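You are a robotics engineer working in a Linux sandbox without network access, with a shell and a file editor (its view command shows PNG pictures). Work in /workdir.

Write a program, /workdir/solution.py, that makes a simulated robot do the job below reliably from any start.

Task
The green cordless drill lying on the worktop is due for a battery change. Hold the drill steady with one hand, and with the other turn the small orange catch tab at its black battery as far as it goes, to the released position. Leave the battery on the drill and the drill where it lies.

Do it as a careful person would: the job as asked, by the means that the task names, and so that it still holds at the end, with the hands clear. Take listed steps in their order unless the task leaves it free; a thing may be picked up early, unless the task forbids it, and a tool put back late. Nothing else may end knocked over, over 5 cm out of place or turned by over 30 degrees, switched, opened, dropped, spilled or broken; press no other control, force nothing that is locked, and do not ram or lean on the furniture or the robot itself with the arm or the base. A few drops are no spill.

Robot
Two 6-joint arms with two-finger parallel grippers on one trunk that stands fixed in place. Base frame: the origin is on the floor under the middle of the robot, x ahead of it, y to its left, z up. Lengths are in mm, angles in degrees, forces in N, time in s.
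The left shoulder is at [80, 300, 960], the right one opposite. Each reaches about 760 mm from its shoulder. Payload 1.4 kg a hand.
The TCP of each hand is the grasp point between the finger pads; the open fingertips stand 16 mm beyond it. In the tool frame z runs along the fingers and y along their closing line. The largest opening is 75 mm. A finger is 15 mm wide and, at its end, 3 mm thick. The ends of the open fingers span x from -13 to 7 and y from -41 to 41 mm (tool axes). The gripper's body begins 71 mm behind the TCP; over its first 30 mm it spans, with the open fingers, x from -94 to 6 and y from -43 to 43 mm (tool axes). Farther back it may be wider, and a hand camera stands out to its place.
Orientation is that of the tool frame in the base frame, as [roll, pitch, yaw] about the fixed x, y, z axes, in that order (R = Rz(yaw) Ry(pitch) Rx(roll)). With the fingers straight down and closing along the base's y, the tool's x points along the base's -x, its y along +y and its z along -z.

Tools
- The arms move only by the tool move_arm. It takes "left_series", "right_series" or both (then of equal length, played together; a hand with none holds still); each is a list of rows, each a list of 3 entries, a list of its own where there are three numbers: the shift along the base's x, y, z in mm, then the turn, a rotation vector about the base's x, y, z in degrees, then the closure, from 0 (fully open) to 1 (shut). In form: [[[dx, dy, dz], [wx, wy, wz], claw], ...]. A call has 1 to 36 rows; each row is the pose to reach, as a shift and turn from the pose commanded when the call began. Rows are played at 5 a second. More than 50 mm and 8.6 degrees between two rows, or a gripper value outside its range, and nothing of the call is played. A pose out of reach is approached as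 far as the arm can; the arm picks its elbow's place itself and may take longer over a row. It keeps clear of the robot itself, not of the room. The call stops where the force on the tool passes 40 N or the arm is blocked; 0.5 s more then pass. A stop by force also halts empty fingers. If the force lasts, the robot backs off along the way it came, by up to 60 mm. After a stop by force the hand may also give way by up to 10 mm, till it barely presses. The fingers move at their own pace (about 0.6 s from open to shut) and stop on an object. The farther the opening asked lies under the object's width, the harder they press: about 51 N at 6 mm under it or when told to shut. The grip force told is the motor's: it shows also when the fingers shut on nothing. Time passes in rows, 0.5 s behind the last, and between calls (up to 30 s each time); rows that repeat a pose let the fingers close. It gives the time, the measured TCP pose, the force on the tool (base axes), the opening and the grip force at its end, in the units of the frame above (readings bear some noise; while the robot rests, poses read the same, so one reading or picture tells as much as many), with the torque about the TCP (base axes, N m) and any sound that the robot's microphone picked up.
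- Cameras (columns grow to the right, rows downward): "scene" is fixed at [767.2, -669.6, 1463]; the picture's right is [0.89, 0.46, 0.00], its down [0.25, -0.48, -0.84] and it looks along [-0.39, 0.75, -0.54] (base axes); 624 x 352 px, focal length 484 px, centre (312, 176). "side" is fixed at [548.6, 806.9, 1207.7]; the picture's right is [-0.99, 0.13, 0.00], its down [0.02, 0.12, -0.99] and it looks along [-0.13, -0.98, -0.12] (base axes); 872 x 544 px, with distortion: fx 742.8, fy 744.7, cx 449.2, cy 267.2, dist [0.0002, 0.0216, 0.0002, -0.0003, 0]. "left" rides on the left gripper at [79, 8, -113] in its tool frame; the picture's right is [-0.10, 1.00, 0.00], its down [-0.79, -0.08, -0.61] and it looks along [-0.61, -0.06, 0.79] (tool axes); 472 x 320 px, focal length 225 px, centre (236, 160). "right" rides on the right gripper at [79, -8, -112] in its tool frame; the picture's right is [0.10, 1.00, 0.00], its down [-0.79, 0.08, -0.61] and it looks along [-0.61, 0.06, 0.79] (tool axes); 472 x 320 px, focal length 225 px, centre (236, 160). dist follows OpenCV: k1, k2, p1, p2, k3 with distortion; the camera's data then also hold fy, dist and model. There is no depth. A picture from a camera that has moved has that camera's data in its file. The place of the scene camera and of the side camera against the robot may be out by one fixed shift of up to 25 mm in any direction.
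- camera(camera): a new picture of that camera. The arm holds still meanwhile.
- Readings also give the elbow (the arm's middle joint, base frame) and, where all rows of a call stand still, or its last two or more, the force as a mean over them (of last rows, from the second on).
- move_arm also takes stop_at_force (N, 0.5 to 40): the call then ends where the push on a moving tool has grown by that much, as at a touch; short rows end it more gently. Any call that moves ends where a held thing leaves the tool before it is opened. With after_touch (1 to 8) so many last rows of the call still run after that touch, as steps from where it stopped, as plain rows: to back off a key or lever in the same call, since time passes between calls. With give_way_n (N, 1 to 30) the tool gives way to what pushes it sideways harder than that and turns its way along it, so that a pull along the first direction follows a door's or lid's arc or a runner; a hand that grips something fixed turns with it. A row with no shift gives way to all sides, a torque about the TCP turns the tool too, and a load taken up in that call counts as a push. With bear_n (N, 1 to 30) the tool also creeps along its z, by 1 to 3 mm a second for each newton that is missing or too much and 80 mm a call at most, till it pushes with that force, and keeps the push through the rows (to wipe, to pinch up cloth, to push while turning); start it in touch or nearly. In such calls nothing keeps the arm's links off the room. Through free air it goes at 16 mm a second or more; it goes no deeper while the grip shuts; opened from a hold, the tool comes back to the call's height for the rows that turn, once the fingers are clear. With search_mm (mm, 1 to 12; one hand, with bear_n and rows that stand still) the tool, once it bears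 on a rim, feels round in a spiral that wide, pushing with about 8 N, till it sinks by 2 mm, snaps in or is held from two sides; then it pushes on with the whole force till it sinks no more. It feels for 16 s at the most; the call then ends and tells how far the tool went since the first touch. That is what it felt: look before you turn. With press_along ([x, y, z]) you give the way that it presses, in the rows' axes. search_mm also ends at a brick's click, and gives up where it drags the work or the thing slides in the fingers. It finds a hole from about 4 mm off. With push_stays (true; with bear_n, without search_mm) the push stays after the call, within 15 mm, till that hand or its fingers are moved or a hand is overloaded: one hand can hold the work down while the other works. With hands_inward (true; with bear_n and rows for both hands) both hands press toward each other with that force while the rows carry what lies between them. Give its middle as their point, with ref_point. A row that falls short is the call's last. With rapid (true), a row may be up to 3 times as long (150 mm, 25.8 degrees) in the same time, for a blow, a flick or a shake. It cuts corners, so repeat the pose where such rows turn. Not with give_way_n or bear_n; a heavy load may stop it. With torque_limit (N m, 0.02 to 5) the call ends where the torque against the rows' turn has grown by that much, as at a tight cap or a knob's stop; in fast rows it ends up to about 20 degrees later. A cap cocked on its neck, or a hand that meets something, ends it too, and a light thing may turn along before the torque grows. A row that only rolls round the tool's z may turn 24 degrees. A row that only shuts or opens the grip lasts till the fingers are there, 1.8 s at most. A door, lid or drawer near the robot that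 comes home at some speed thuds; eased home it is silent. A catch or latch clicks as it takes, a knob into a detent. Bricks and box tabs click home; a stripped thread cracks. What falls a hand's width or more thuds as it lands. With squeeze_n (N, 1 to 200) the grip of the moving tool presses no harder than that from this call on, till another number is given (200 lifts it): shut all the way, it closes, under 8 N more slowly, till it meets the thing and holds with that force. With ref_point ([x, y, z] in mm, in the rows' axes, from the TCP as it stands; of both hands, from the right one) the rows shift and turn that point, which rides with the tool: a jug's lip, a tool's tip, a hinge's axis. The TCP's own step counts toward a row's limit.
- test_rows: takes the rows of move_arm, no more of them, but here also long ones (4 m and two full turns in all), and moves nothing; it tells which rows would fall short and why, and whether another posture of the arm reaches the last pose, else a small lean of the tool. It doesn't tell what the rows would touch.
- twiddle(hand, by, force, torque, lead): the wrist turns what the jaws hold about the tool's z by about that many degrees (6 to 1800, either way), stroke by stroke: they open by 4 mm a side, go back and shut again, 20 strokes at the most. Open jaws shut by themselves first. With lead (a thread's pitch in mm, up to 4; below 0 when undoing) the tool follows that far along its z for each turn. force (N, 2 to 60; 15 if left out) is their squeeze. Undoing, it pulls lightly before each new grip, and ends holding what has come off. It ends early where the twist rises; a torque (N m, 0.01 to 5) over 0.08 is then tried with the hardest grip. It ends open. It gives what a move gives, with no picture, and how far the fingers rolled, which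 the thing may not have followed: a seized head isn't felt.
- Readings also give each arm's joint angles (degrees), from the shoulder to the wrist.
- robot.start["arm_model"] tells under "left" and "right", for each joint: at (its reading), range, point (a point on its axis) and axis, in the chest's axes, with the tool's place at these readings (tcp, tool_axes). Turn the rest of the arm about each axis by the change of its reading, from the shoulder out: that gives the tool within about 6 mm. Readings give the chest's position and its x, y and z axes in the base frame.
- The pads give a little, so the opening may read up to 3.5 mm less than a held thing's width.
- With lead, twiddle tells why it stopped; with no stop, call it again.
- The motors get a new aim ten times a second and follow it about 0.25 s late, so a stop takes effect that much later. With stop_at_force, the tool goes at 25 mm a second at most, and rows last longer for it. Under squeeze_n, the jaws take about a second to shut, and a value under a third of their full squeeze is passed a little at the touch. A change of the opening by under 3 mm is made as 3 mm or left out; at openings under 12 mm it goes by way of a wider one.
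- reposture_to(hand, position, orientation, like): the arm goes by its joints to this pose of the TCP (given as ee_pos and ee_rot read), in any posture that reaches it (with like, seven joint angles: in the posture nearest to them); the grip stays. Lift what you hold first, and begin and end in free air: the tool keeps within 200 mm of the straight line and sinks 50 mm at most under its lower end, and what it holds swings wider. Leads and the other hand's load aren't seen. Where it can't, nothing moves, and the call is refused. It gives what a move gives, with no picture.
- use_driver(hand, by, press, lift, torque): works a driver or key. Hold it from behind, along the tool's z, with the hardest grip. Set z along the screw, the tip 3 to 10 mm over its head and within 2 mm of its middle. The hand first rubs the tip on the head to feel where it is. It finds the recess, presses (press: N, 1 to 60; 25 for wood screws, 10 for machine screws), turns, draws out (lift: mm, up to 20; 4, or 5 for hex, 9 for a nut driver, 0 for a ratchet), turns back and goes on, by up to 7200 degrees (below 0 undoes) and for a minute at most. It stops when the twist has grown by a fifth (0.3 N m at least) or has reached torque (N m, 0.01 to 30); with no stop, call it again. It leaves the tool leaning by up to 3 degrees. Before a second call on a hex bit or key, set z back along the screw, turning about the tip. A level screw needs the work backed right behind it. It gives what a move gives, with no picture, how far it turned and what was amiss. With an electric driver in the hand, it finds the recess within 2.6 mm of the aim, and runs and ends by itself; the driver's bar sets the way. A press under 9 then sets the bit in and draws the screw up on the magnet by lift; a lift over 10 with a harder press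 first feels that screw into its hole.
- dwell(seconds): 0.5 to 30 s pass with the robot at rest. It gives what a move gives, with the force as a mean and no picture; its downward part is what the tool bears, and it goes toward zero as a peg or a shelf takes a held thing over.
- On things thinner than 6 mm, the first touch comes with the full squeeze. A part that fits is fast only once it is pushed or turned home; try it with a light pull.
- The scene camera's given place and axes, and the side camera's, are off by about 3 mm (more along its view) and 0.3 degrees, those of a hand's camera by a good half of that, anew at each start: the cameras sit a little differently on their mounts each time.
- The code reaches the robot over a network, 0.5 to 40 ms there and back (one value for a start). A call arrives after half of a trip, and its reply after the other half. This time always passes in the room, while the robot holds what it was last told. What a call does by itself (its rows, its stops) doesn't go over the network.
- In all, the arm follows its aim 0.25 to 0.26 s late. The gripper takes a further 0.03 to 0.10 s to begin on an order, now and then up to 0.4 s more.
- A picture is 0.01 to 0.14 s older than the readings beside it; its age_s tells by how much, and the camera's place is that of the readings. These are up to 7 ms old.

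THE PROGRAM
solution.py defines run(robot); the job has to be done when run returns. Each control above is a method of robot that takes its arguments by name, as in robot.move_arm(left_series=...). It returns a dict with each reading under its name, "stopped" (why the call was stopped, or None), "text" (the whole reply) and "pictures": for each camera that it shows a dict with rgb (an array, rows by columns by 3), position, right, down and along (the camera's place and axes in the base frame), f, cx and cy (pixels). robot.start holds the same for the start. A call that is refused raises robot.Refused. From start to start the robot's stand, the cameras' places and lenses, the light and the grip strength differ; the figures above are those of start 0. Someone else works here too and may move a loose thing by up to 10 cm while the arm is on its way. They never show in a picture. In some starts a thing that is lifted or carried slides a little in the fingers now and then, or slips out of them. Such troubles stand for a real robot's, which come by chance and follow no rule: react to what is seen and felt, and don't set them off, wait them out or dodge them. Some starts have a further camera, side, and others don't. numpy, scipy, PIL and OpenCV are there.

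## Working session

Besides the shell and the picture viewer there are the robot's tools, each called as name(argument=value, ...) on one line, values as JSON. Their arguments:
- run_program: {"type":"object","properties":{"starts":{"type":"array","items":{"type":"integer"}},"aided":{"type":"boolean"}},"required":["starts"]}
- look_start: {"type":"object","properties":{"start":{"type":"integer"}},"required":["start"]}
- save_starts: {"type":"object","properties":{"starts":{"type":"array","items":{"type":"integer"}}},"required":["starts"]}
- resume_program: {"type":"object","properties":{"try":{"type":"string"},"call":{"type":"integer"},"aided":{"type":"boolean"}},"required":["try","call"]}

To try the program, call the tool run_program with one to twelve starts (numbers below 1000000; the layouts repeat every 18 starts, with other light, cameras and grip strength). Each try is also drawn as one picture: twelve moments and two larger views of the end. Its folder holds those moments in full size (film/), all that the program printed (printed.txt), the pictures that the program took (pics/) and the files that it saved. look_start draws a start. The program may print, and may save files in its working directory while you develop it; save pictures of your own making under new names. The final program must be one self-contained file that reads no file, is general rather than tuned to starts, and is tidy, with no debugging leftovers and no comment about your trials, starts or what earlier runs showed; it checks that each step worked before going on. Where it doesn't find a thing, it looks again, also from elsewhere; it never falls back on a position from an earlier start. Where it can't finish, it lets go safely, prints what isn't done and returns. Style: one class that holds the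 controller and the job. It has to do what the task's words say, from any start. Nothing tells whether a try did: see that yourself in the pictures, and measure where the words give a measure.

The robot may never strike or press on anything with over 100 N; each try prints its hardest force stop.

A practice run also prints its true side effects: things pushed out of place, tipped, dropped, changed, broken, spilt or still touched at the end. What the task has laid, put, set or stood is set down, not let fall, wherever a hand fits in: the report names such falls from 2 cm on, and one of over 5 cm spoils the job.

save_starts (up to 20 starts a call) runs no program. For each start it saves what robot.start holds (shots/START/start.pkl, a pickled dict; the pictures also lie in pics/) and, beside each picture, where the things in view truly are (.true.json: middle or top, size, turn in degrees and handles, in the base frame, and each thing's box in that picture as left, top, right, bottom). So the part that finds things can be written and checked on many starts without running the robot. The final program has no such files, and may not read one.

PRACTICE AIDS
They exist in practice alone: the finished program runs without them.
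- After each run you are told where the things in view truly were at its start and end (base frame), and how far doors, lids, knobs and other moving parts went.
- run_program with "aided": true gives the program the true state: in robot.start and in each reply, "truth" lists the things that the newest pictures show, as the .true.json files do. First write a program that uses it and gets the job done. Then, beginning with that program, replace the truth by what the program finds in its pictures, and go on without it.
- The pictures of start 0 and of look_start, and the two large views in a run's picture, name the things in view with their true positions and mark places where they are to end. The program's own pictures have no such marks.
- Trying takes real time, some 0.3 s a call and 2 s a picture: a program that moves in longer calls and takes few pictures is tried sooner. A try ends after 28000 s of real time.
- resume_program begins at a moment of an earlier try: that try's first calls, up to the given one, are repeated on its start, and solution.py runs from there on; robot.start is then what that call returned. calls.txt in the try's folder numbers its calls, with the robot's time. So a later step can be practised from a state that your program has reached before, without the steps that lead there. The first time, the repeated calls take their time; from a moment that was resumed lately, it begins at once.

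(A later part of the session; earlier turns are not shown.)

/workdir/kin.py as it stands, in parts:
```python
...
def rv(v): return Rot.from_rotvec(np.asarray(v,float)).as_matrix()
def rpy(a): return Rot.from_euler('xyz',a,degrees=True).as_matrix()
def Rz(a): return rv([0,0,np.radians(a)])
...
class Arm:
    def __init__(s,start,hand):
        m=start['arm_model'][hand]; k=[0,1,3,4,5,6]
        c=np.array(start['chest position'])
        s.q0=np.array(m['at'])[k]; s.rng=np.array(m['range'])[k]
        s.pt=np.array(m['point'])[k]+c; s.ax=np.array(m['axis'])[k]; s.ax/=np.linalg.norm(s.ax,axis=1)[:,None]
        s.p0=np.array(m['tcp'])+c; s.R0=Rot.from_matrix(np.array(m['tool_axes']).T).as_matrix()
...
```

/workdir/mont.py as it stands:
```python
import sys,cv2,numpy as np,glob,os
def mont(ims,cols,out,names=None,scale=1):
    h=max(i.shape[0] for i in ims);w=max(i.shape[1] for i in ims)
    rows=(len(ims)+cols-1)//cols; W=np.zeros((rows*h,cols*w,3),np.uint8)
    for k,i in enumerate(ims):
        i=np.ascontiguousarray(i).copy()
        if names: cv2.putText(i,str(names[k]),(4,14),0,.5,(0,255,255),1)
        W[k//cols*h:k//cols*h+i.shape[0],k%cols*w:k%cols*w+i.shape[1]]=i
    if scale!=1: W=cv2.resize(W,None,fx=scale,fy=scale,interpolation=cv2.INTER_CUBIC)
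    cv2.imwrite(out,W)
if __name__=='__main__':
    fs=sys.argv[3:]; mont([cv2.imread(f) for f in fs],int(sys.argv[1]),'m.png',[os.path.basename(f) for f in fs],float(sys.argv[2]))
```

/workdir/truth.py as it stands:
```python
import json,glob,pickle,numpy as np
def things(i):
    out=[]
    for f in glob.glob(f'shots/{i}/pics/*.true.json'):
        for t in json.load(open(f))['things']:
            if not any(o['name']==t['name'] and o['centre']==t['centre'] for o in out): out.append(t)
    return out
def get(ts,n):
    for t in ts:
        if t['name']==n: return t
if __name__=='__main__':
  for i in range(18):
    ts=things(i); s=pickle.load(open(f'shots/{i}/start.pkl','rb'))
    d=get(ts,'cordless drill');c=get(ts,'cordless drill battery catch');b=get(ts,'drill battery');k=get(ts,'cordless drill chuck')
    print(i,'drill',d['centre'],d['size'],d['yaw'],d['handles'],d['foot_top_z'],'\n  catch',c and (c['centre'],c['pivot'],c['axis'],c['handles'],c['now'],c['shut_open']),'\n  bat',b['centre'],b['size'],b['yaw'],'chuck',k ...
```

View /workdir/m.png

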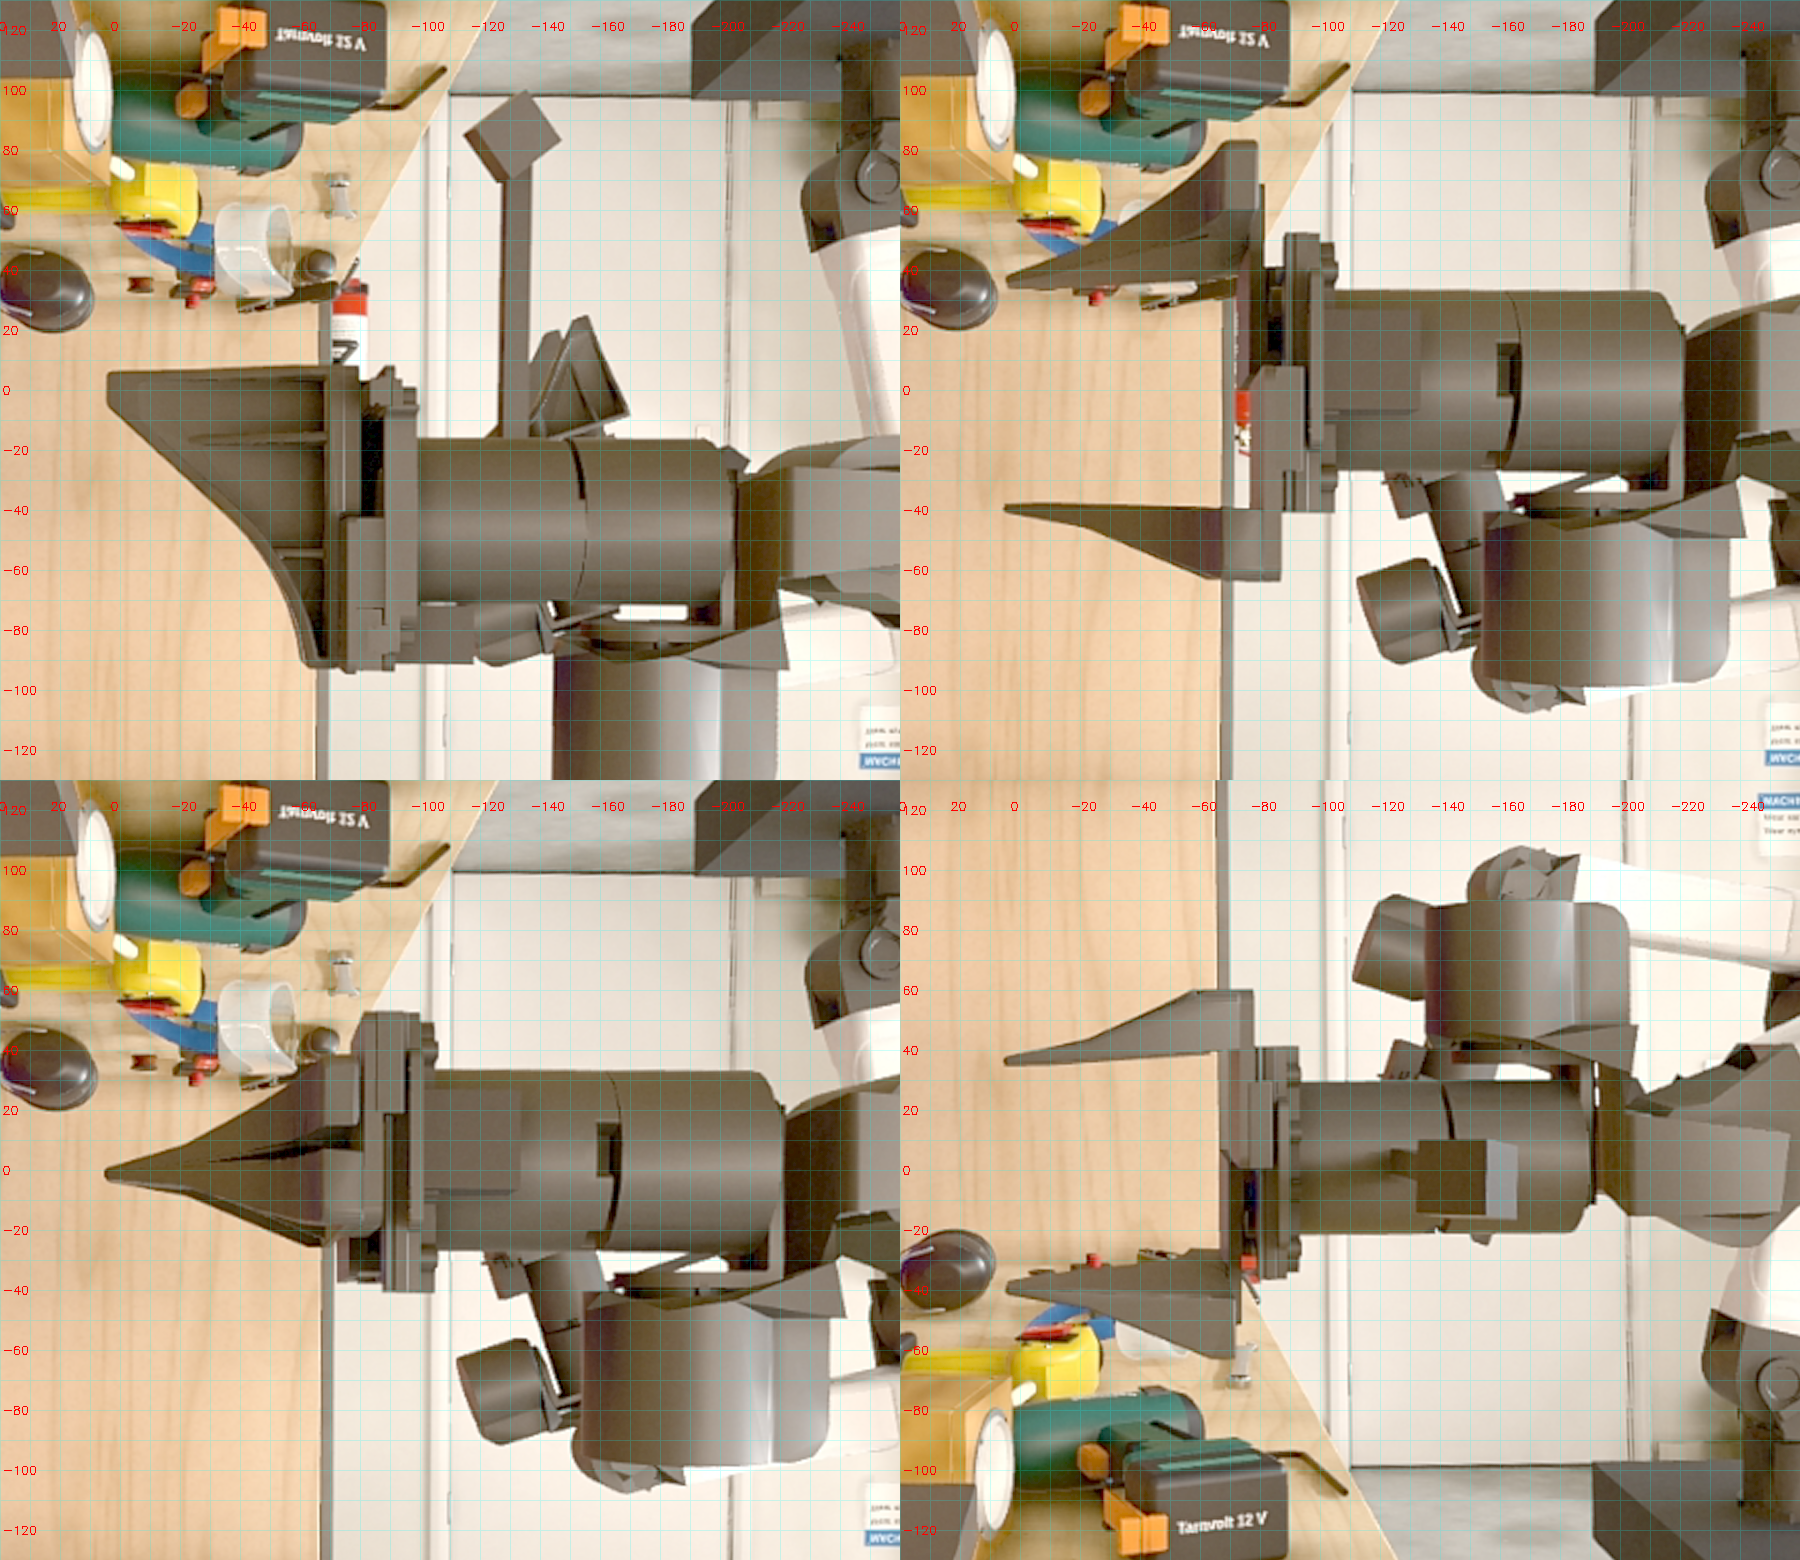

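```bash
cd /workdir; cat > vis.py <<'E'
import numpy as np, cv2, itertools
from scipy.spatial import ConvexHull
from scipy.spatial.transform import Rotation as Rot
from scipy.ndimage import map_coordinates
from kin import rv,Rz,Rx,Ry
WOOD,GREEN,BLACK,ORANGE,HAND=range(5)
SHADE=np.array([[0,0,0],[-1.1,-.2,-.9],[-.2,-.35,-1.4],[.5,.65,0],[-.2,-.35,-1.1]])
def slab(outline,half,r=0.,w=0.):
    pts=np.array([(u,v,w+s*half) for u,v in outline for s in(-1,1)],float)
    if not r: return pts
    ball=np.array([(np.cos(a)*np.cos(b),np.sin(a)*np.cos(b),np.sin(b)) for a in np.radians(np.arange(0,360,30)) for b in np.radians([-60,-30,0,30,60])]+[(0,0,1),(0,0,-1)])
    return (pts[:,None]+r*ball).reshape(-1,3)
def rect(u0,u1,v0,v1): return [(u0,v0),(u1,v0),(u1,v1),(u0,v1)]
def turned(profile,v,n=24):
    a=np.arange(n)*2*np.pi/n
    return np.array([(u,v+r*np.cos(t),r*np.sin(t)) for u,r in profile for t in a])
P0=dict(bu0=-82,bu1=-9,bv0=14,bv1=45.5,br=5,su0=-75,su1=-16,sv0=29.5,sv1=38.5,sw=28.3,
 fu0=-83,fu1=-7,fv1=5,fv2=3.5,fu2=-38,fv0=-12.5,fu3=-82,fw=23,
 hb0=-68,hf0=-49,hb1=-58,hf1=-37,hw=11,kb0=-77,kb1=-67,kf0=-75,kf1=-66,kw=10.5,
 av=-132,c0=-103,cr0=20,c1=-96,cr1=25.5,g0=-88,gr0=27,gr1=28,gr2=27.5,gr3=26,g4=27,gr4=23,r1=50,rr=23,rr1=22,q1=84,qr=18,qr1=16,
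 tu0=-28,tu1=-19,tv0=-96,tv1=-77,tw=5,
 lu=1.5,lw0=12,lw1=9,xu0=-12,xu1=14,xv0=51.5,xv1=55,xw=9,yv0=50.5,pw=16,pu=3.5)
def raw_parts(p):
    g=type('G',(),p)
    return [
     (BLACK,slab(rect(g.bu0,g.bu1,g.bv0,g.bv1),28-g.br,g.br),0),
     (GREEN,slab(rect(g.su0,g.su1,g.sv0,g.sv1),.5,0,g.sw-.5),0),
     (GREEN,slab([(g.fu0,g.fv1),(g.fu1,g.fv1),(g.fu1,g.fv2),(g.fu2,g.fv0),(g.fu3,g.fv0)],g.fw,2.5),0),
     (GREEN,slab([(g.hb0,-15),(g.hf0,-15),(g.hf1,-110),(g.hb1,-110)],g.hw,6),0),
     (BLACK,slab([(g.kb0,-17),(g.kf0,-17),(g.kf1,-103),(g.kb1,-103)],g.kw,6),0),
     (BLACK,turned([(g.c0,g.cr0),(g.c1,g.cr1),(g.g0,g.gr0)],g.av),0),
     (GREEN,turned([(g.g0,g.gr0),(-60,g.gr1),(-15,g.gr2),(10,g.gr3),(g.g4,g.gr4)],g.av),0),
     (BLACK,turned([(g.g4,g.rr),(g.r1,g.rr1)],g.av),0),
     (BLACK,turned([(g.r1,g.qr),(g.q1,g.qr1)],g.av),0),
     (ORANGE,slab(rect(g.tu0,g.tu1,g.tv0,g.tv1),g.tw,3),0),
     (BLACK,slab(rect(-8,g.pu,-3.5,3.5),1.5,0,g.pw-1.5),0),
     (ORANGE,np.vstack([slab([(-g.lu,0),(g.lu,0)],g.lw0),slab([(-g.lu,52),(g.lu,52)],g.lw1)]),1),
     (ORANGE,slab([(g.xu0,g.xv0),(g.xu0,g.xv1),(g.xu1,g.xv1),(g.xu1,g.yv0)],g.xw),1)]
def solid(kind,pts,moves=0):
    h=ConvexHull(pts); eq=np.unique(np.round(h.equations,5),axis=0)
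    return dict(kind=kind,pts=pts[h.vertices],eq=eq,moves=moves,idx=h.vertices)
def placed(parts,R,t):
    out=[]
    for s in parts:
        n=s['eq'][:,:3]@R.T
        out.append({**s,'pts':s['pts']@R.T+t,'eq':np.c_[n,s['eq'][:,3]-n@t]})
    return out
def opened(parts,phi):
    return [placed([s],Rz(-phi),np.zeros(3))[0] if s['moves'] else s for s in parts]
def hand_parts(width,side):
    out=[]
    prof=[(15,-4,3),(-10,-27,6.5),(-35,-52,17),(-50,-75,24),(-55,-92,24),(-71,-92,24)]
    for s in(-1,1):
        for a,b in ((0,2),(1,4),(3,6)):
            out.append(solid(HAND,np.array([(x,s*(width/2+y),z) for z,x0,t in prof[a:b] for x in(x0,6.5) for y in(0,t)],float)))
    out.append(solid(HAND,np.array(list(itertools.product((-94,7),(-45,45),(-90,-60))),float)))
    a=np.arange(8)*np.pi/4
    out.append(solid(HAND,np.array([(-44+32*np.cos(t),32*np.sin(t),z) for t in a for z in(-90,-200)])))
    return out
def cast(parts,o,D):
    "first part hit by each ray and its distance"
    best=np.full(len(D),np.inf);who=np.full(len(D),-1)
    for i,s in enumerate(parts):
        c=s['pts'].mean(0)-o; r=np.linalg.norm(s['pts']-o-c,axis=1).max()
        m=np.nonzero(c@c-(D@c)**2/(D*D).sum(1)<r*r)[0]
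        if not len(m): continue
        den=D[m]@s['eq'][:,:3].T; num=-(s['eq'][:,:3]@o+s['eq'][:,3])
        t=num/np.where(np.abs(den)<1e-9,1e-9,den)
        t0=np.where(den<=-1e-9,t,0).max(1); t1=np.where(den>-1e-9,t,np.inf).min(1)
        hit=(t0<t1)&(t0<best[m]); best[m[hit]]=t0[hit]; who[m[hit]]=i
    return who,best
def view(pic):
    rgb=np.asarray(pic['rgb']); f=pic['f']
    if 'dist' in pic:
        K=np.array([[f,0,pic['cx']],[0,pic.get('fy',f),pic['cy']],[0,0,1]]);N=K.copy();N[1,1]=f
        rgb=cv2.undistort(rgb,K,np.array(pic['dist'],float),None,N)
    rgb=cv2.GaussianBlur(rgb.astype('f4'),(0,0),.6)
    L=np.log(rgb+.1*np.median(rgb)+2)
    feat=np.stack([L[...,0]-L[...,1],L[...,1]-L[...,2],L.mean(-1)],-1)
    R=Rot.from_matrix(np.array([pic['right'],pic['down'],pic['along']]).T).as_matrix()
    return dict(rgb=rgb,feat=feat,o=np.array(pic['position'],float),R=R,f=f,c=np.array([pic['cx']-.5,pic['cy']-.5]))
def project(V,X):
    c=(X-V['o'])@V['R']; return V['c']+V['f']*c[...,:2]/np.maximum(c[...,2:],1),c[...,2]
def rays(V,uv): return np.c_[(uv-V['c'])/V['f'],np.ones(len(uv))]@V['R'].T
def sample(im,uv): return cv2.remap(im,uv[...,0].astype('f4'),uv[...,1].astype('f4'),cv2.INTER_LINEAR,borderMode=cv2.BORDER_REPLICATE)
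def contour(V,parts,others=(),gap=3.):
    X=[];N=[];I=[];S=[]
    for i,s in enumerate(parts):
        uv,z=project(V,s['pts'])
        if z.min()<15: continue
        a=cv2.convexHull(uv.astype('f4'),returnPoints=False)[:,0]; b=np.roll(a,-1)
        e=uv[b]-uv[a]; L=np.linalg.norm(e,axis=1)+1e-9; cum=np.r_[0,np.cumsum(L)]
        d=np.arange(.5,cum[-1],gap/2 if s['moves'] else gap); k=np.searchsorted(cum,d)-1; w=((d-cum[k])/L[k])[:,None]
        X.append(s['pts'][a[k]]*(1-w)+s['pts'][b[k]]*w); N.append(np.c_[e[k,1],-e[k,0]]/L[k,None]); I.append(np.full(len(k),i)); S.append(np.c_[s['idx'][a[k]],s['idx'][b[k]],w])
    X,N,I,S=map(np.concatenate,(X,N,I,S)); uv,z=project(V,X); h,w=V['rgb'].shape[:2]
    ok=(uv>4).all(1)&(uv<[w-5,h-5]).all(1); X,N,I,S,uv,z=[a[ok] for a in(X,N,I,S,uv,z)]
    world=list(parts)+list(others); kinds=np.array([s['kind'] for s in world]+[WOOD])
    wi,_=cast(world,V['o'],rays(V,uv-.3*N)); wo,to=cast(world,V['o'],rays(V,uv+.5*N))
    ki,ko=kinds[I],kinds[wo]
    w2,_=cast(world,V['o'],rays(V,uv+2*N)); w3,_=cast(world,V['o'],rays(V,uv-1.5*N))
    ok=(wi==I)&(ki!=ko)&(to>z-3)&(kinds[w2]==ko)&(kinds[w3]==ki)&((ko!=HAND)|(ki==ORANGE))
    if others:
        for d in (-4,4):
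            _,t=cast(others,V['o'],rays(V,uv+d*N)); ok&=t>z
    return [a[ok] for a in(X,N,I,S,ki,ko)]
def edges(V,X,N,ki,ko,reach):
    uv,_=project(V,X); n=int(2*reach)+5; t=np.arange(-n,n+1)*.5
    T=np.c_[-N[:,1],N[:,0]]; line=uv[:,None]+t[None,:,None]*N[:,None]
    F=sum(sample(V['feat'],line+s*T[:,None]) for s in(-1,0,1))/3
    C=sum(sample(V['rgb'],line+s*T[:,None]) for s in(-1,0,1))/3
    m=len(t)-8; inner=sum(F[:,k:k+m] for k in(0,1,2))/3; outer=sum(F[:,k:k+m] for k in(6,7,8))/3
    step=inner-outer; want=SHADE[ki]-SHADE[ko]; size=np.linalg.norm(want,axis=1); want=want/size[:,None]
    along=np.einsum('ntc,nc->nt',step,want); off=np.linalg.norm(step-along[...,None]*want[:,None],axis=2)
    score=(along-.5*off)/size[:,None]; tt=t[4:-4]
    peak=np.r_['1',np.zeros((len(X),1),bool),(score[:,1:-1]>=score[:,:-2])&(score[:,1:-1]>=score[:,2:]),np.zeros((len(X),1),bool)]
    k=np.argmax(np.where(peak,np.minimum(score,.7)*np.exp(-.5*(tt/reach)**2),-1),1); r=np.arange(len(X))
    good=np.where(peak[r,k],score[r,k],0)
    win=C[r[:,None],k[:,None]+np.arange(9)]; d=win[:,:2].mean(1)-win[:,-2:].mean(1)
    g=np.maximum(np.einsum('ntc,nc->nt',win[:,:-1]-win[:,1:],d),0)**2+1e-9
    return tt[k]+(g*(np.arange(8)-3.5)*.5).sum(1)/g.sum(1),np.clip((good-.1)/.25,0,1)
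def jac(V,X,N):
    c=(X-V['o'])@V['R']; z=c[:,2:]
    return (V['f']/z*np.c_[N,-(N*c[:,:2]).sum(1)/z[:,0]])@V['R'].T
def refine(V,model,R,t,phi,sig,others=(),reaches=(10,8,6,4,3,2.5,2),prior=None):
    "sig: prior sigmas of shift(3), turn(3, deg), catch angle"
    R0,t0,phi0=prior or (R,t,phi); W=np.diag(1/np.array(sig,float)**2)
    for reach in reaches:
        parts=placed(opened(model,phi),R,t); X,N,I,S,ki,ko=contour(V,parts,others)
        if len(X)<20: return R,t,phi,0,None
        d,w=edges(V,X,N,ki,ko,reach); G=jac(V,X,N); mv=np.array([s['moves'] for s in parts])[I]
        A=np.cross(X-t,G)*np.pi/180; J=np.c_[G,A,-(A@R[:,2])*mv]
        e=np.r_[t-t0,np.degrees(Rot.from_matrix(R@R0.T).as_rotvec()),phi-phi0]; x=np.zeros(7)
        for it in range(6):
            r=d-J@x; ww=w/(1+(r/(max(.6,reach*.6*.7**it)))**2)**2/1.5**2
            H=J.T@(J*ww[:,None]); x=np.linalg.solve(H+W,J.T@(ww*d)-W@e)
        t=t+x[:3];R=rv(np.radians(x[3:6]))@R;phi+=x[6]
    r=d-J@x; inl=(w>.3)&(np.abs(r)<1.2)
    return R,t,phi,inl.mean(),dict(X=X,N=N,I=I,S=S,d=d,w=w,inl=inl,cov=np.linalg.inv(H+W),mv=mv,ki=ki,ko=ko)
def draw(V,info,k=2,box=None):
    im=(255*(V['rgb'][...,::-1]/255)**.7).clip(0,255).astype(np.uint8); im=cv2.resize(im,None,fx=k,fy=k,interpolation=cv2.INTER_CUBIC)
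    if info:
        uv,_=project(V,info['X'])
        for p,g in zip((uv+.5)*k,info['inl']): cv2.circle(im,(int(p[0]),int(p[1])),1,(0,255,0) if g else (0,0,255),-1)
    return im
E
cat > fitmodel.py <<'E'
import pickle,sys,json
from vis import *
from kin import rpy
from mont import mont
np.set_printoptions(precision=2,suppress=True,linewidth=200)
st,log=pickle.load(open('runs/002_start2/log.pkl','rb'))
BA=pickle.load(open('ba.pkl','rb'))
names=['003_left','006_left','008_left','010_left','013_left','015_left','018_left','020_left','022_left','028_right','030_right','032_right','035_right','037_right','039_right']
data=[];last={};k=0
for tag,r in log:
    last={**last,**r}
    if tag!='cam': continue
    h=list(r['pictures'])[0];n=names[k];k+=1
    V=view(r['pictures'][h]);R,t=Rz(20),np.array([509,22,948.])
    if n in BA:
        p,Rc=BA[n];M=V['R']@Rc.T;R=M@R;t=V['o']+M@(t-p)
    elif h=='right': t=t+[5,-2,0]
    oth=placed(hand_parts(last[h+'_grip_width'],h),rpy(last[h+'_ee_rot']),np.array(last[h+'_ee_pos']))
    data.append([n,V,R,t,oth])
model=[solid(*a) for a in raw_parts(P0)]
ims=[]
for d in data:
    R,t,phi,q,info=refine(d[1],model,d[2],d[3],0,[15]*3+[3]*3+[.01],d[4],reaches=(16,12,10,8,6,4,3,2.5,2)); d[2:4]=R,t
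    print(d[0],t,np.degrees(Rot.from_matrix(R@Rz(-20)).as_rotvec()),round(q,2));ims.append(draw(d[1],info,1))
mont(ims,4,'m.png',names)
pickle.dump(data,open('fitdata.pkl','wb'))
E
time python3 fitmodel.py
```

```text
003_left [502.97  22.97 944.37] [-0.14  1.33 -1.35] 0.88
006_left [507.25  25.03 945.94] [ 1.06 -2.09 -2.36] 0.58
008_left [507.19  22.41 947.5 ] [-1.13  0.85 -0.89] 0.66
010_left [509.24  24.87 946.82] [-0.23  0.05 -1.56] 0.63
013_left [509.52  24.96 949.2 ] [-0.59 -0.53 -0.32] 0.72
015_left [506.64  24.47 944.27] [-0.61  2.1  -1.11] 0.79
018_left [510.33  19.17 945.23] [-0.69  0.77 -1.43] 0.66
020_left [510.11  24.5  945.05] [ 1.    0.01 -1.31] 0.67
022_left [504.91  25.79 943.5 ] [ 1.76  3.14 -0.57] 0.76
028_right [512.45  14.36 941.8 ] [ 1.75  0.97 -1.34] 0.55
030_right [513.48  13.72 941.98] [ 0.34  2.77 -1.61] 0.74
032_right [513.78  17.36 944.73] [-0.86  4.46 -1.23] 0.61
035_right [502.94  13.61 944.3 ] [-4.07  1.31  0.72] 0.55
037_right [511.36  13.32 940.96] [ 0.69  2.19 -1.77] 0.52
039_right [513.4   11.77 941.73] [ 1.87  0.12 -2.12] 0.6
real	0m2.019s
user	0m1.923s
sys	0m0.224s
```

View /workdir/m.png

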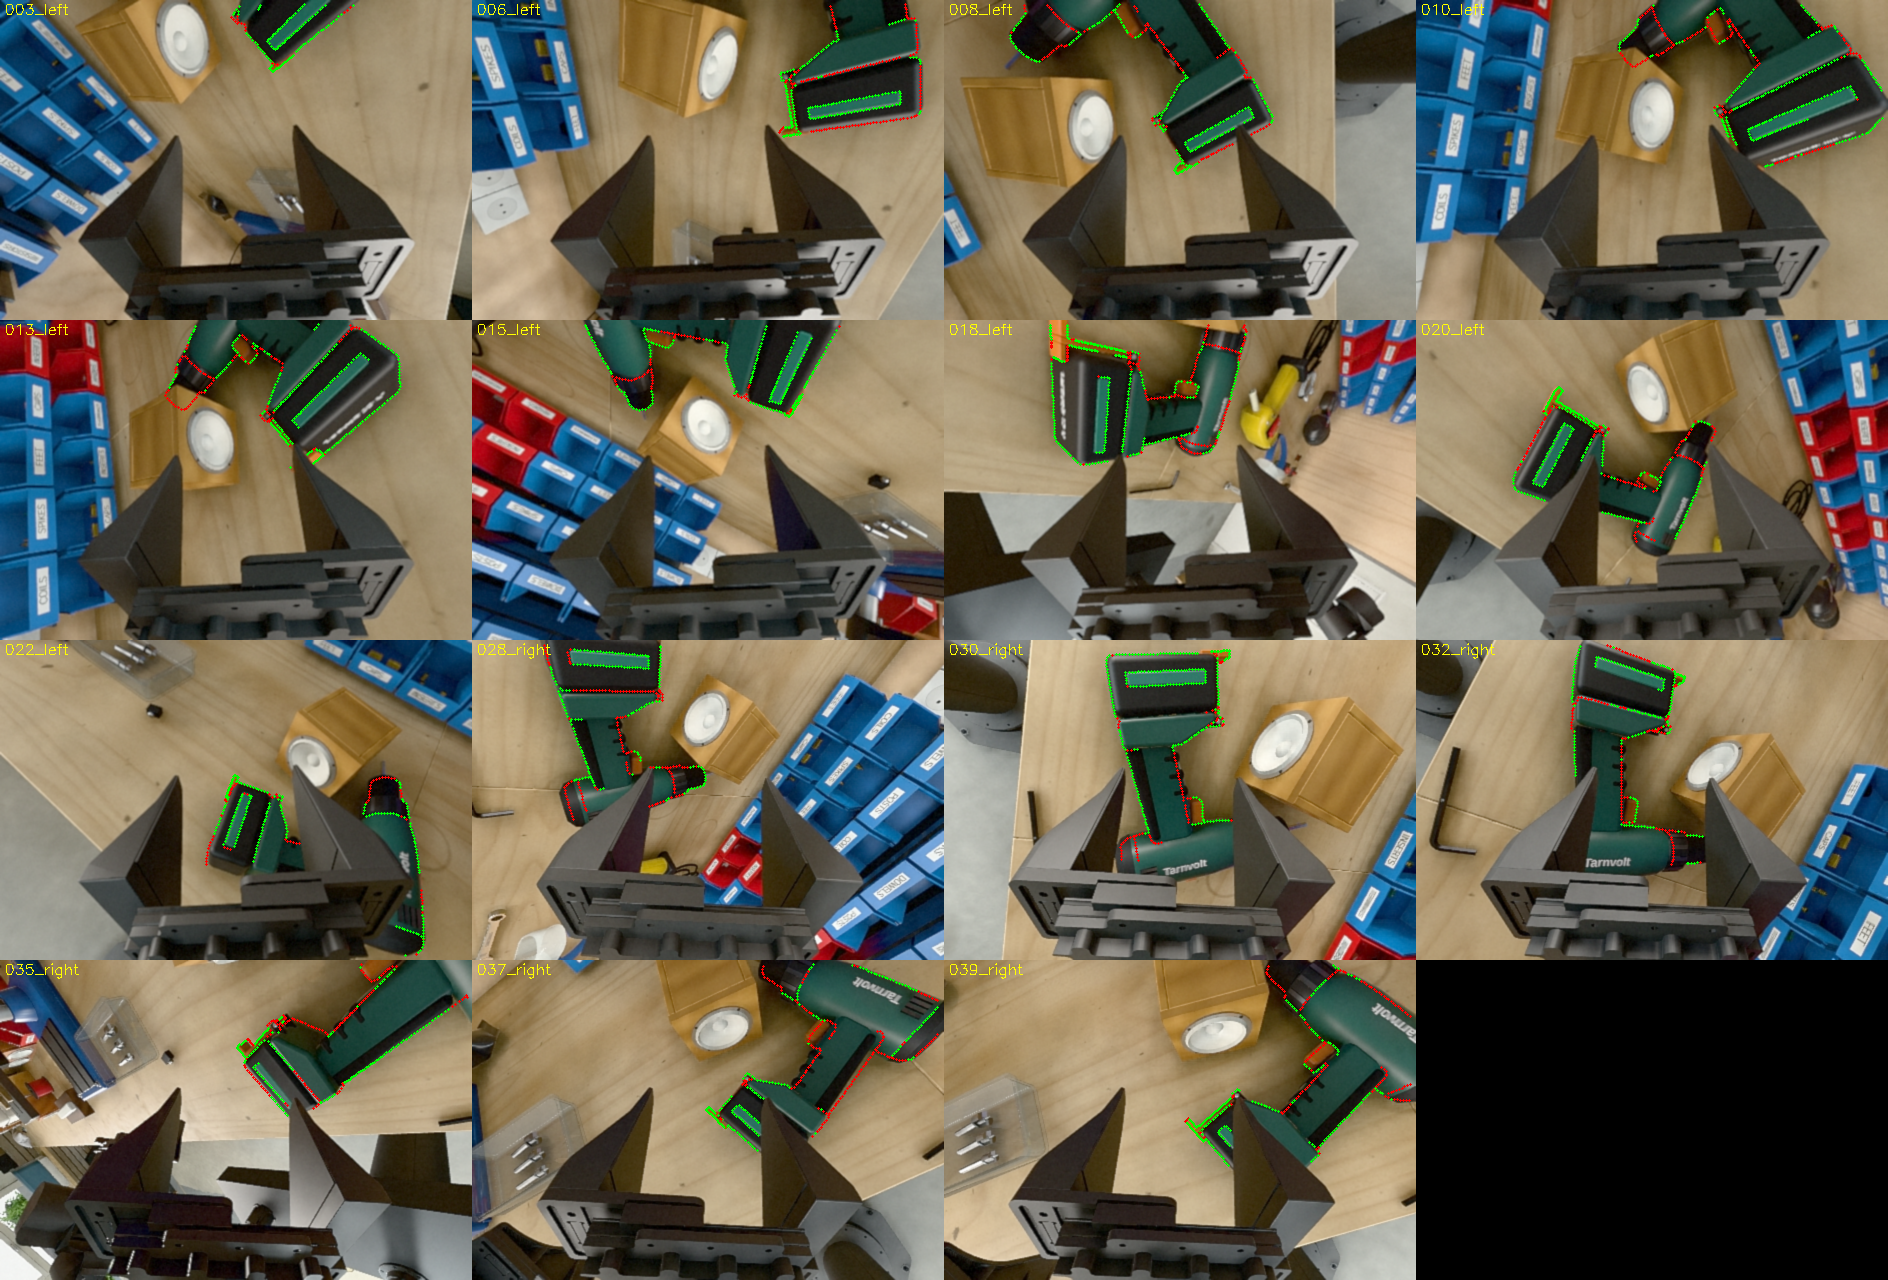

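```bash
cd /workdir; cat > fitmodel2.py <<'E'
import pickle,sys,json
from vis import *
from truth import things,get
from mont import mont
np.set_printoptions(precision=2,suppress=True,linewidth=200)
data=pickle.load(open('fitdata.pkl','rb'))
P=dict(P0);P.update(c0=-106,c1=-101,g0=-91)
model=[solid(*a) for a in raw_parts(P)]
for i in range(18):
    s=pickle.load(open(f'shots/{i}/start.pkl','rb'));c=np.array(get(things(i),'cordless drill battery catch')['pivot'])
    for cam in('side','scene'):
        if cam=='side' and i in(1,14,17): continue
        V=view(s['pictures'][cam])
        R,t,phi,q,info=refine(V,model,Rz(20),c,0,[15]*3+[.5]*3+[.01],reaches=(16,12,10,8,6,4,3,2.5,2))
        print(i,cam,t-c,round(q,2))
        if q>.55: data.append([f'{i}{cam}',V,R,t,[]])
keys=list(P); sig={k:3. for k in keys}; sig.update(av=.1,br=1,lu=.3,sw=.3)
def joint(P,reach):
    raw=raw_parts(P); model=[solid(*a) for a in raw]
    dV=[[ (b[1]-a[1])/.01 for a,b in zip(raw,raw_parts({**P,k:P[k]+.01}))] for k in keys]
    dV=[np.stack([dV[k][i] for k in range(len(keys))],-1) for i in range(len(raw))]
    n=len(keys);H=np.zeros((n,n));g=np.zeros(n);Q=[]
    for d in data:
        hand=len(d[4])>0
        if len(d)==5: d.append((d[2],d[3],0))
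        sg=[15]*3+[3 if hand else .5]*3+[.01]
        R,t,phi,q,info=refine(d[1],model,d[2],d[3],0,sg,d[4],reaches=(reach,reach),prior=d[5]); d[2:4]=R,t;Q.append(q)
        X,N,I,S,ki,ko=contour(d[1],placed(model,R,t),d[4]); e,w=edges(d[1],X,N,ki,ko,reach); G=jac(d[1],X,N)
        D=np.array([dV[i][int(a)]*(1-f)+dV[i][int(b)]*f for i,(a,b,f) in zip(I,S)])
        Jp=np.einsum('nc,nck->nk',G@R,D);Jc=np.c_[G,np.cross(X-t,G)*np.pi/180]
        w=w/(1+(e/(reach*.5))**2)**2
        Hc=Jc.T@(Jc*w[:,None])+np.diag(1/np.array(sg[:6])**2);B=Jp.T@(Jc*w[:,None])
        H+=Jp.T@(Jp*w[:,None])-B@np.linalg.solve(Hc,B.T); g+=Jp.T@(w*e)-B@np.linalg.solve(Hc,Jc.T@(w*e))
    W=np.array([1/sig[k]**2 for k in keys])*10; H+=np.diag(W); g+=W*np.array([P0[k]-P[k] for k in keys])
    for ks,val in((('bu0','bu1'),-91.4),(('bv0','bv1'),58.8)):
        a=np.array([k in ks for k in keys])*1.;H+=300*np.outer(a,a);g+=300*a*(val-sum(P[k] for k in ks))
    x=np.linalg.solve(H,g); print(reach,np.mean(Q[:15]),np.mean(Q[15:]),np.abs(x).max())
    return {k:P[k]+float(a) for k,a in zip(keys,x)}
for reach in(6,6,5,4,4,3,3,2,2,2): P=joint(P,reach)
P={k:round(v,1) for k,v in P.items()};print(P); json.dump(P,open('P.json','w'))
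model=[solid(*a) for a in raw_parts(P)];ims=[]
for d in data[:15]:
    R,t,phi,q,info=refine(d[1],model,d[2],d[3],0,[15]*3+[3]*3+[.01],d[4],reaches=(2,2),prior=d[5])
    print(d[0],t,np.degrees(Rot.from_matrix(R@Rz(-20)).as_rotvec()),round(q,2));ims.append(draw(d[1],info,2))
mont([ims[i] for i in(1,2,6,7,10,14)],2,'m.png')
E
time python3 fitmodel2.py
```

```text
0 side [ -9.38 -15.49  -0.83] 0.58
0 scene [-7.64 -7.98  2.09] 0.53
1 scene [-2.66 15.25  1.12] 0.79
2 side [-11.01  -1.84  -7.24] 0.34
2 scene [  1.01 -11.02   7.88] 0.84
3 side [-17.96   3.8   -0.76] 0.68
3 scene [-13.45  -9.11   7.36] 0.81
4 side [-1.08  5.65  3.01] 0.38
4 scene [-4.68 24.24  1.14] 0.79
5 side [ 2.78 10.49  2.23] 0.42
5 scene [ 2.01 12.8   5.47] 0.8
6 side [ 6.01 -0.53  3.72] 0.44
6 scene [ 7.35 10.63  4.79] 0.81
7 side [15.47  9.41  1.97] 0.42
7 scene [12.47 11.63  5.33] 0.8
8 side [-16.48   7.97  -0.58] 0.34
8 scene [-6.82  3.61  6.64] 0.82
9 side [-10.69 -16.29   4.25] 0.65
9 scene [-14.15  -8.48   4.85] 0.78
10 side [ -3.26 -10.31  -5.94] 0.26
10 scene [-0.76 -9.    5.26] 0.79
11 side [17.37 -7.38  4.63] 0.39
11 scene [ 7.72 -3.5  12.72] 0.78
12 side [13.85  6.65 -3.34] 0.7
12 scene [14.04  7.95  5.17] 0.81
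13 side [-4.43 -3.8  -3.74] 0.3
13 scene [-1.45 -9.46  7.53] 0.83
14 scene [15.05 -4.74  0.67] 0.76
15 side [11.06  5.9  -1.18] 0.25
15 scene [12.14  4.87 10.43] 0.85
16 side [-0.83 11.12 -3.27] 0.52
16 scene [3.16 6.59 1.66] 0.5
17 scene [-6.03 18.07 -2.43] 0.78
6 0.6630084503103746 0.7666350062592225 2.7616361957275632
6 0.7760571189634662 0.8301368533324801 2.3111492800985722
5 0.7840479260280067 0.842341835201651 2.283380303386657
4 0.8025139901983057 0.8529811757069632 1.775263290245966
4 0.80289523934396 0.8508010239752437 1.8951819686276619
3 0.8150714864362362 0.8535859644999381 1.754663480002673
3 0.8099077126833721 0.8511012087490417 1.7118107560477525
2 0.8189259693814136 0.8527426007683216 1.585238811695262
2 0.8109743336807671 0.8467002241083227 1.4588662293254673
2 0.8193847757907484 0.8472818401024839 1.4683776877611148
{'bu0': -81.2, 'bu1': -10.2, 'bv0': 14.6, 'bv1': 44.2, 'br': 6.2, 'su0': -75.0, 'su1': -16.5, 'sv0': 29.7, 'sv1': 38.7, 'sw': 28.4, 'fu0': -83.8, 'fu1': -10.1, 'fv1': 6.2, 'fv2': 2.6, 'fu2': -37.7, 'fv0': -11.4, 'fu3': -81.5, 'fw': 24.5, 'hb0': -67.9, 'hf0': -45.7, 'hb1': -57.9, 'hf1': -34.0, 'hw': 11.8, 'kb0': -77.3, 'kb1': -67.1, 'kf0': -75.0, 'kf1': -65.4, 'kw': 12.5, 'av': -132.0, 'c0': -107.4, 'cr0': 19.0, 'c1': -98.2, 'cr1': 27.6, 'g0': -91.4, 'gr0': 29.2, 'gr1': 28.0, 'gr2': 28.9, 'gr3': 27.2, 'g4': 24.5, 'gr4': 22.9, 'r1': 48.5, 'rr': 24.6, 'rr1': 23.6, 'q1': 85.6, 'qr': 17.1, 'qr1': 17.1, 'tu0': -24.2, 'tu1': -16.9, 'tv0': -95.6, 'tv1': -77.3, 'tw': 5.1, 'lu': 1.7, 'lw0': 11.6, 'lw1': 9.7, 'xu0': -12.2, 'xu1': 13.4, 'xv0': 53.3, 'xv1': 55.6, 'xw': 9.2, 'yv0': 51.1, 'pw': 13.7, 'pu': 3.2}
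003_left [503.41  22.83 943.22] [-0.03  2.46 -1.9 ] 0.94
006_left [506.93  24.45 947.04] [ 0.09 -0.87 -1.94] 0.77
008_left [507.4   21.86 946.59] [-1.44  1.5  -1.38] 0.76
010_left [509.35  25.   946.8 ] [ 0.07  0.18 -1.57] 0.79
013_left [509.25  24.19 948.95] [-0.55  0.1  -1.29] 0.86
015_left [506.29  23.98 944.54] [ 0.22  2.04 -1.78] 0.87
018_left [510.22  18.75 944.89] [-0.11  0.84 -1.97] 0.85
020_left [510.76  23.7  941.33] [ 0.47  1.19 -1.74] 0.81
022_left [507.92  26.77 939.74] [ 1.44  3.02 -0.47] 0.89
028_right [512.64  13.52 941.13] [ 0.75  2.16 -1.88] 0.73
030_right [513.46  13.16 942.63] [ 0.39  3.07 -2.08] 0.85
032_right [514.04  16.89 944.95] [ 0.15  4.38 -1.9 ] 0.77
035_right [502.22  14.53 939.82] [-2.17  2.91 -0.35] 0.72
037_right [513.93  13.77 937.53] [ 0.31  1.38 -1.36] 0.79
039_right [513.48  11.36 939.38] [ 0.67  1.57 -1.83] 0.81
real	0m11.698s
user	0m17.682s
sys	0m0.268s
```

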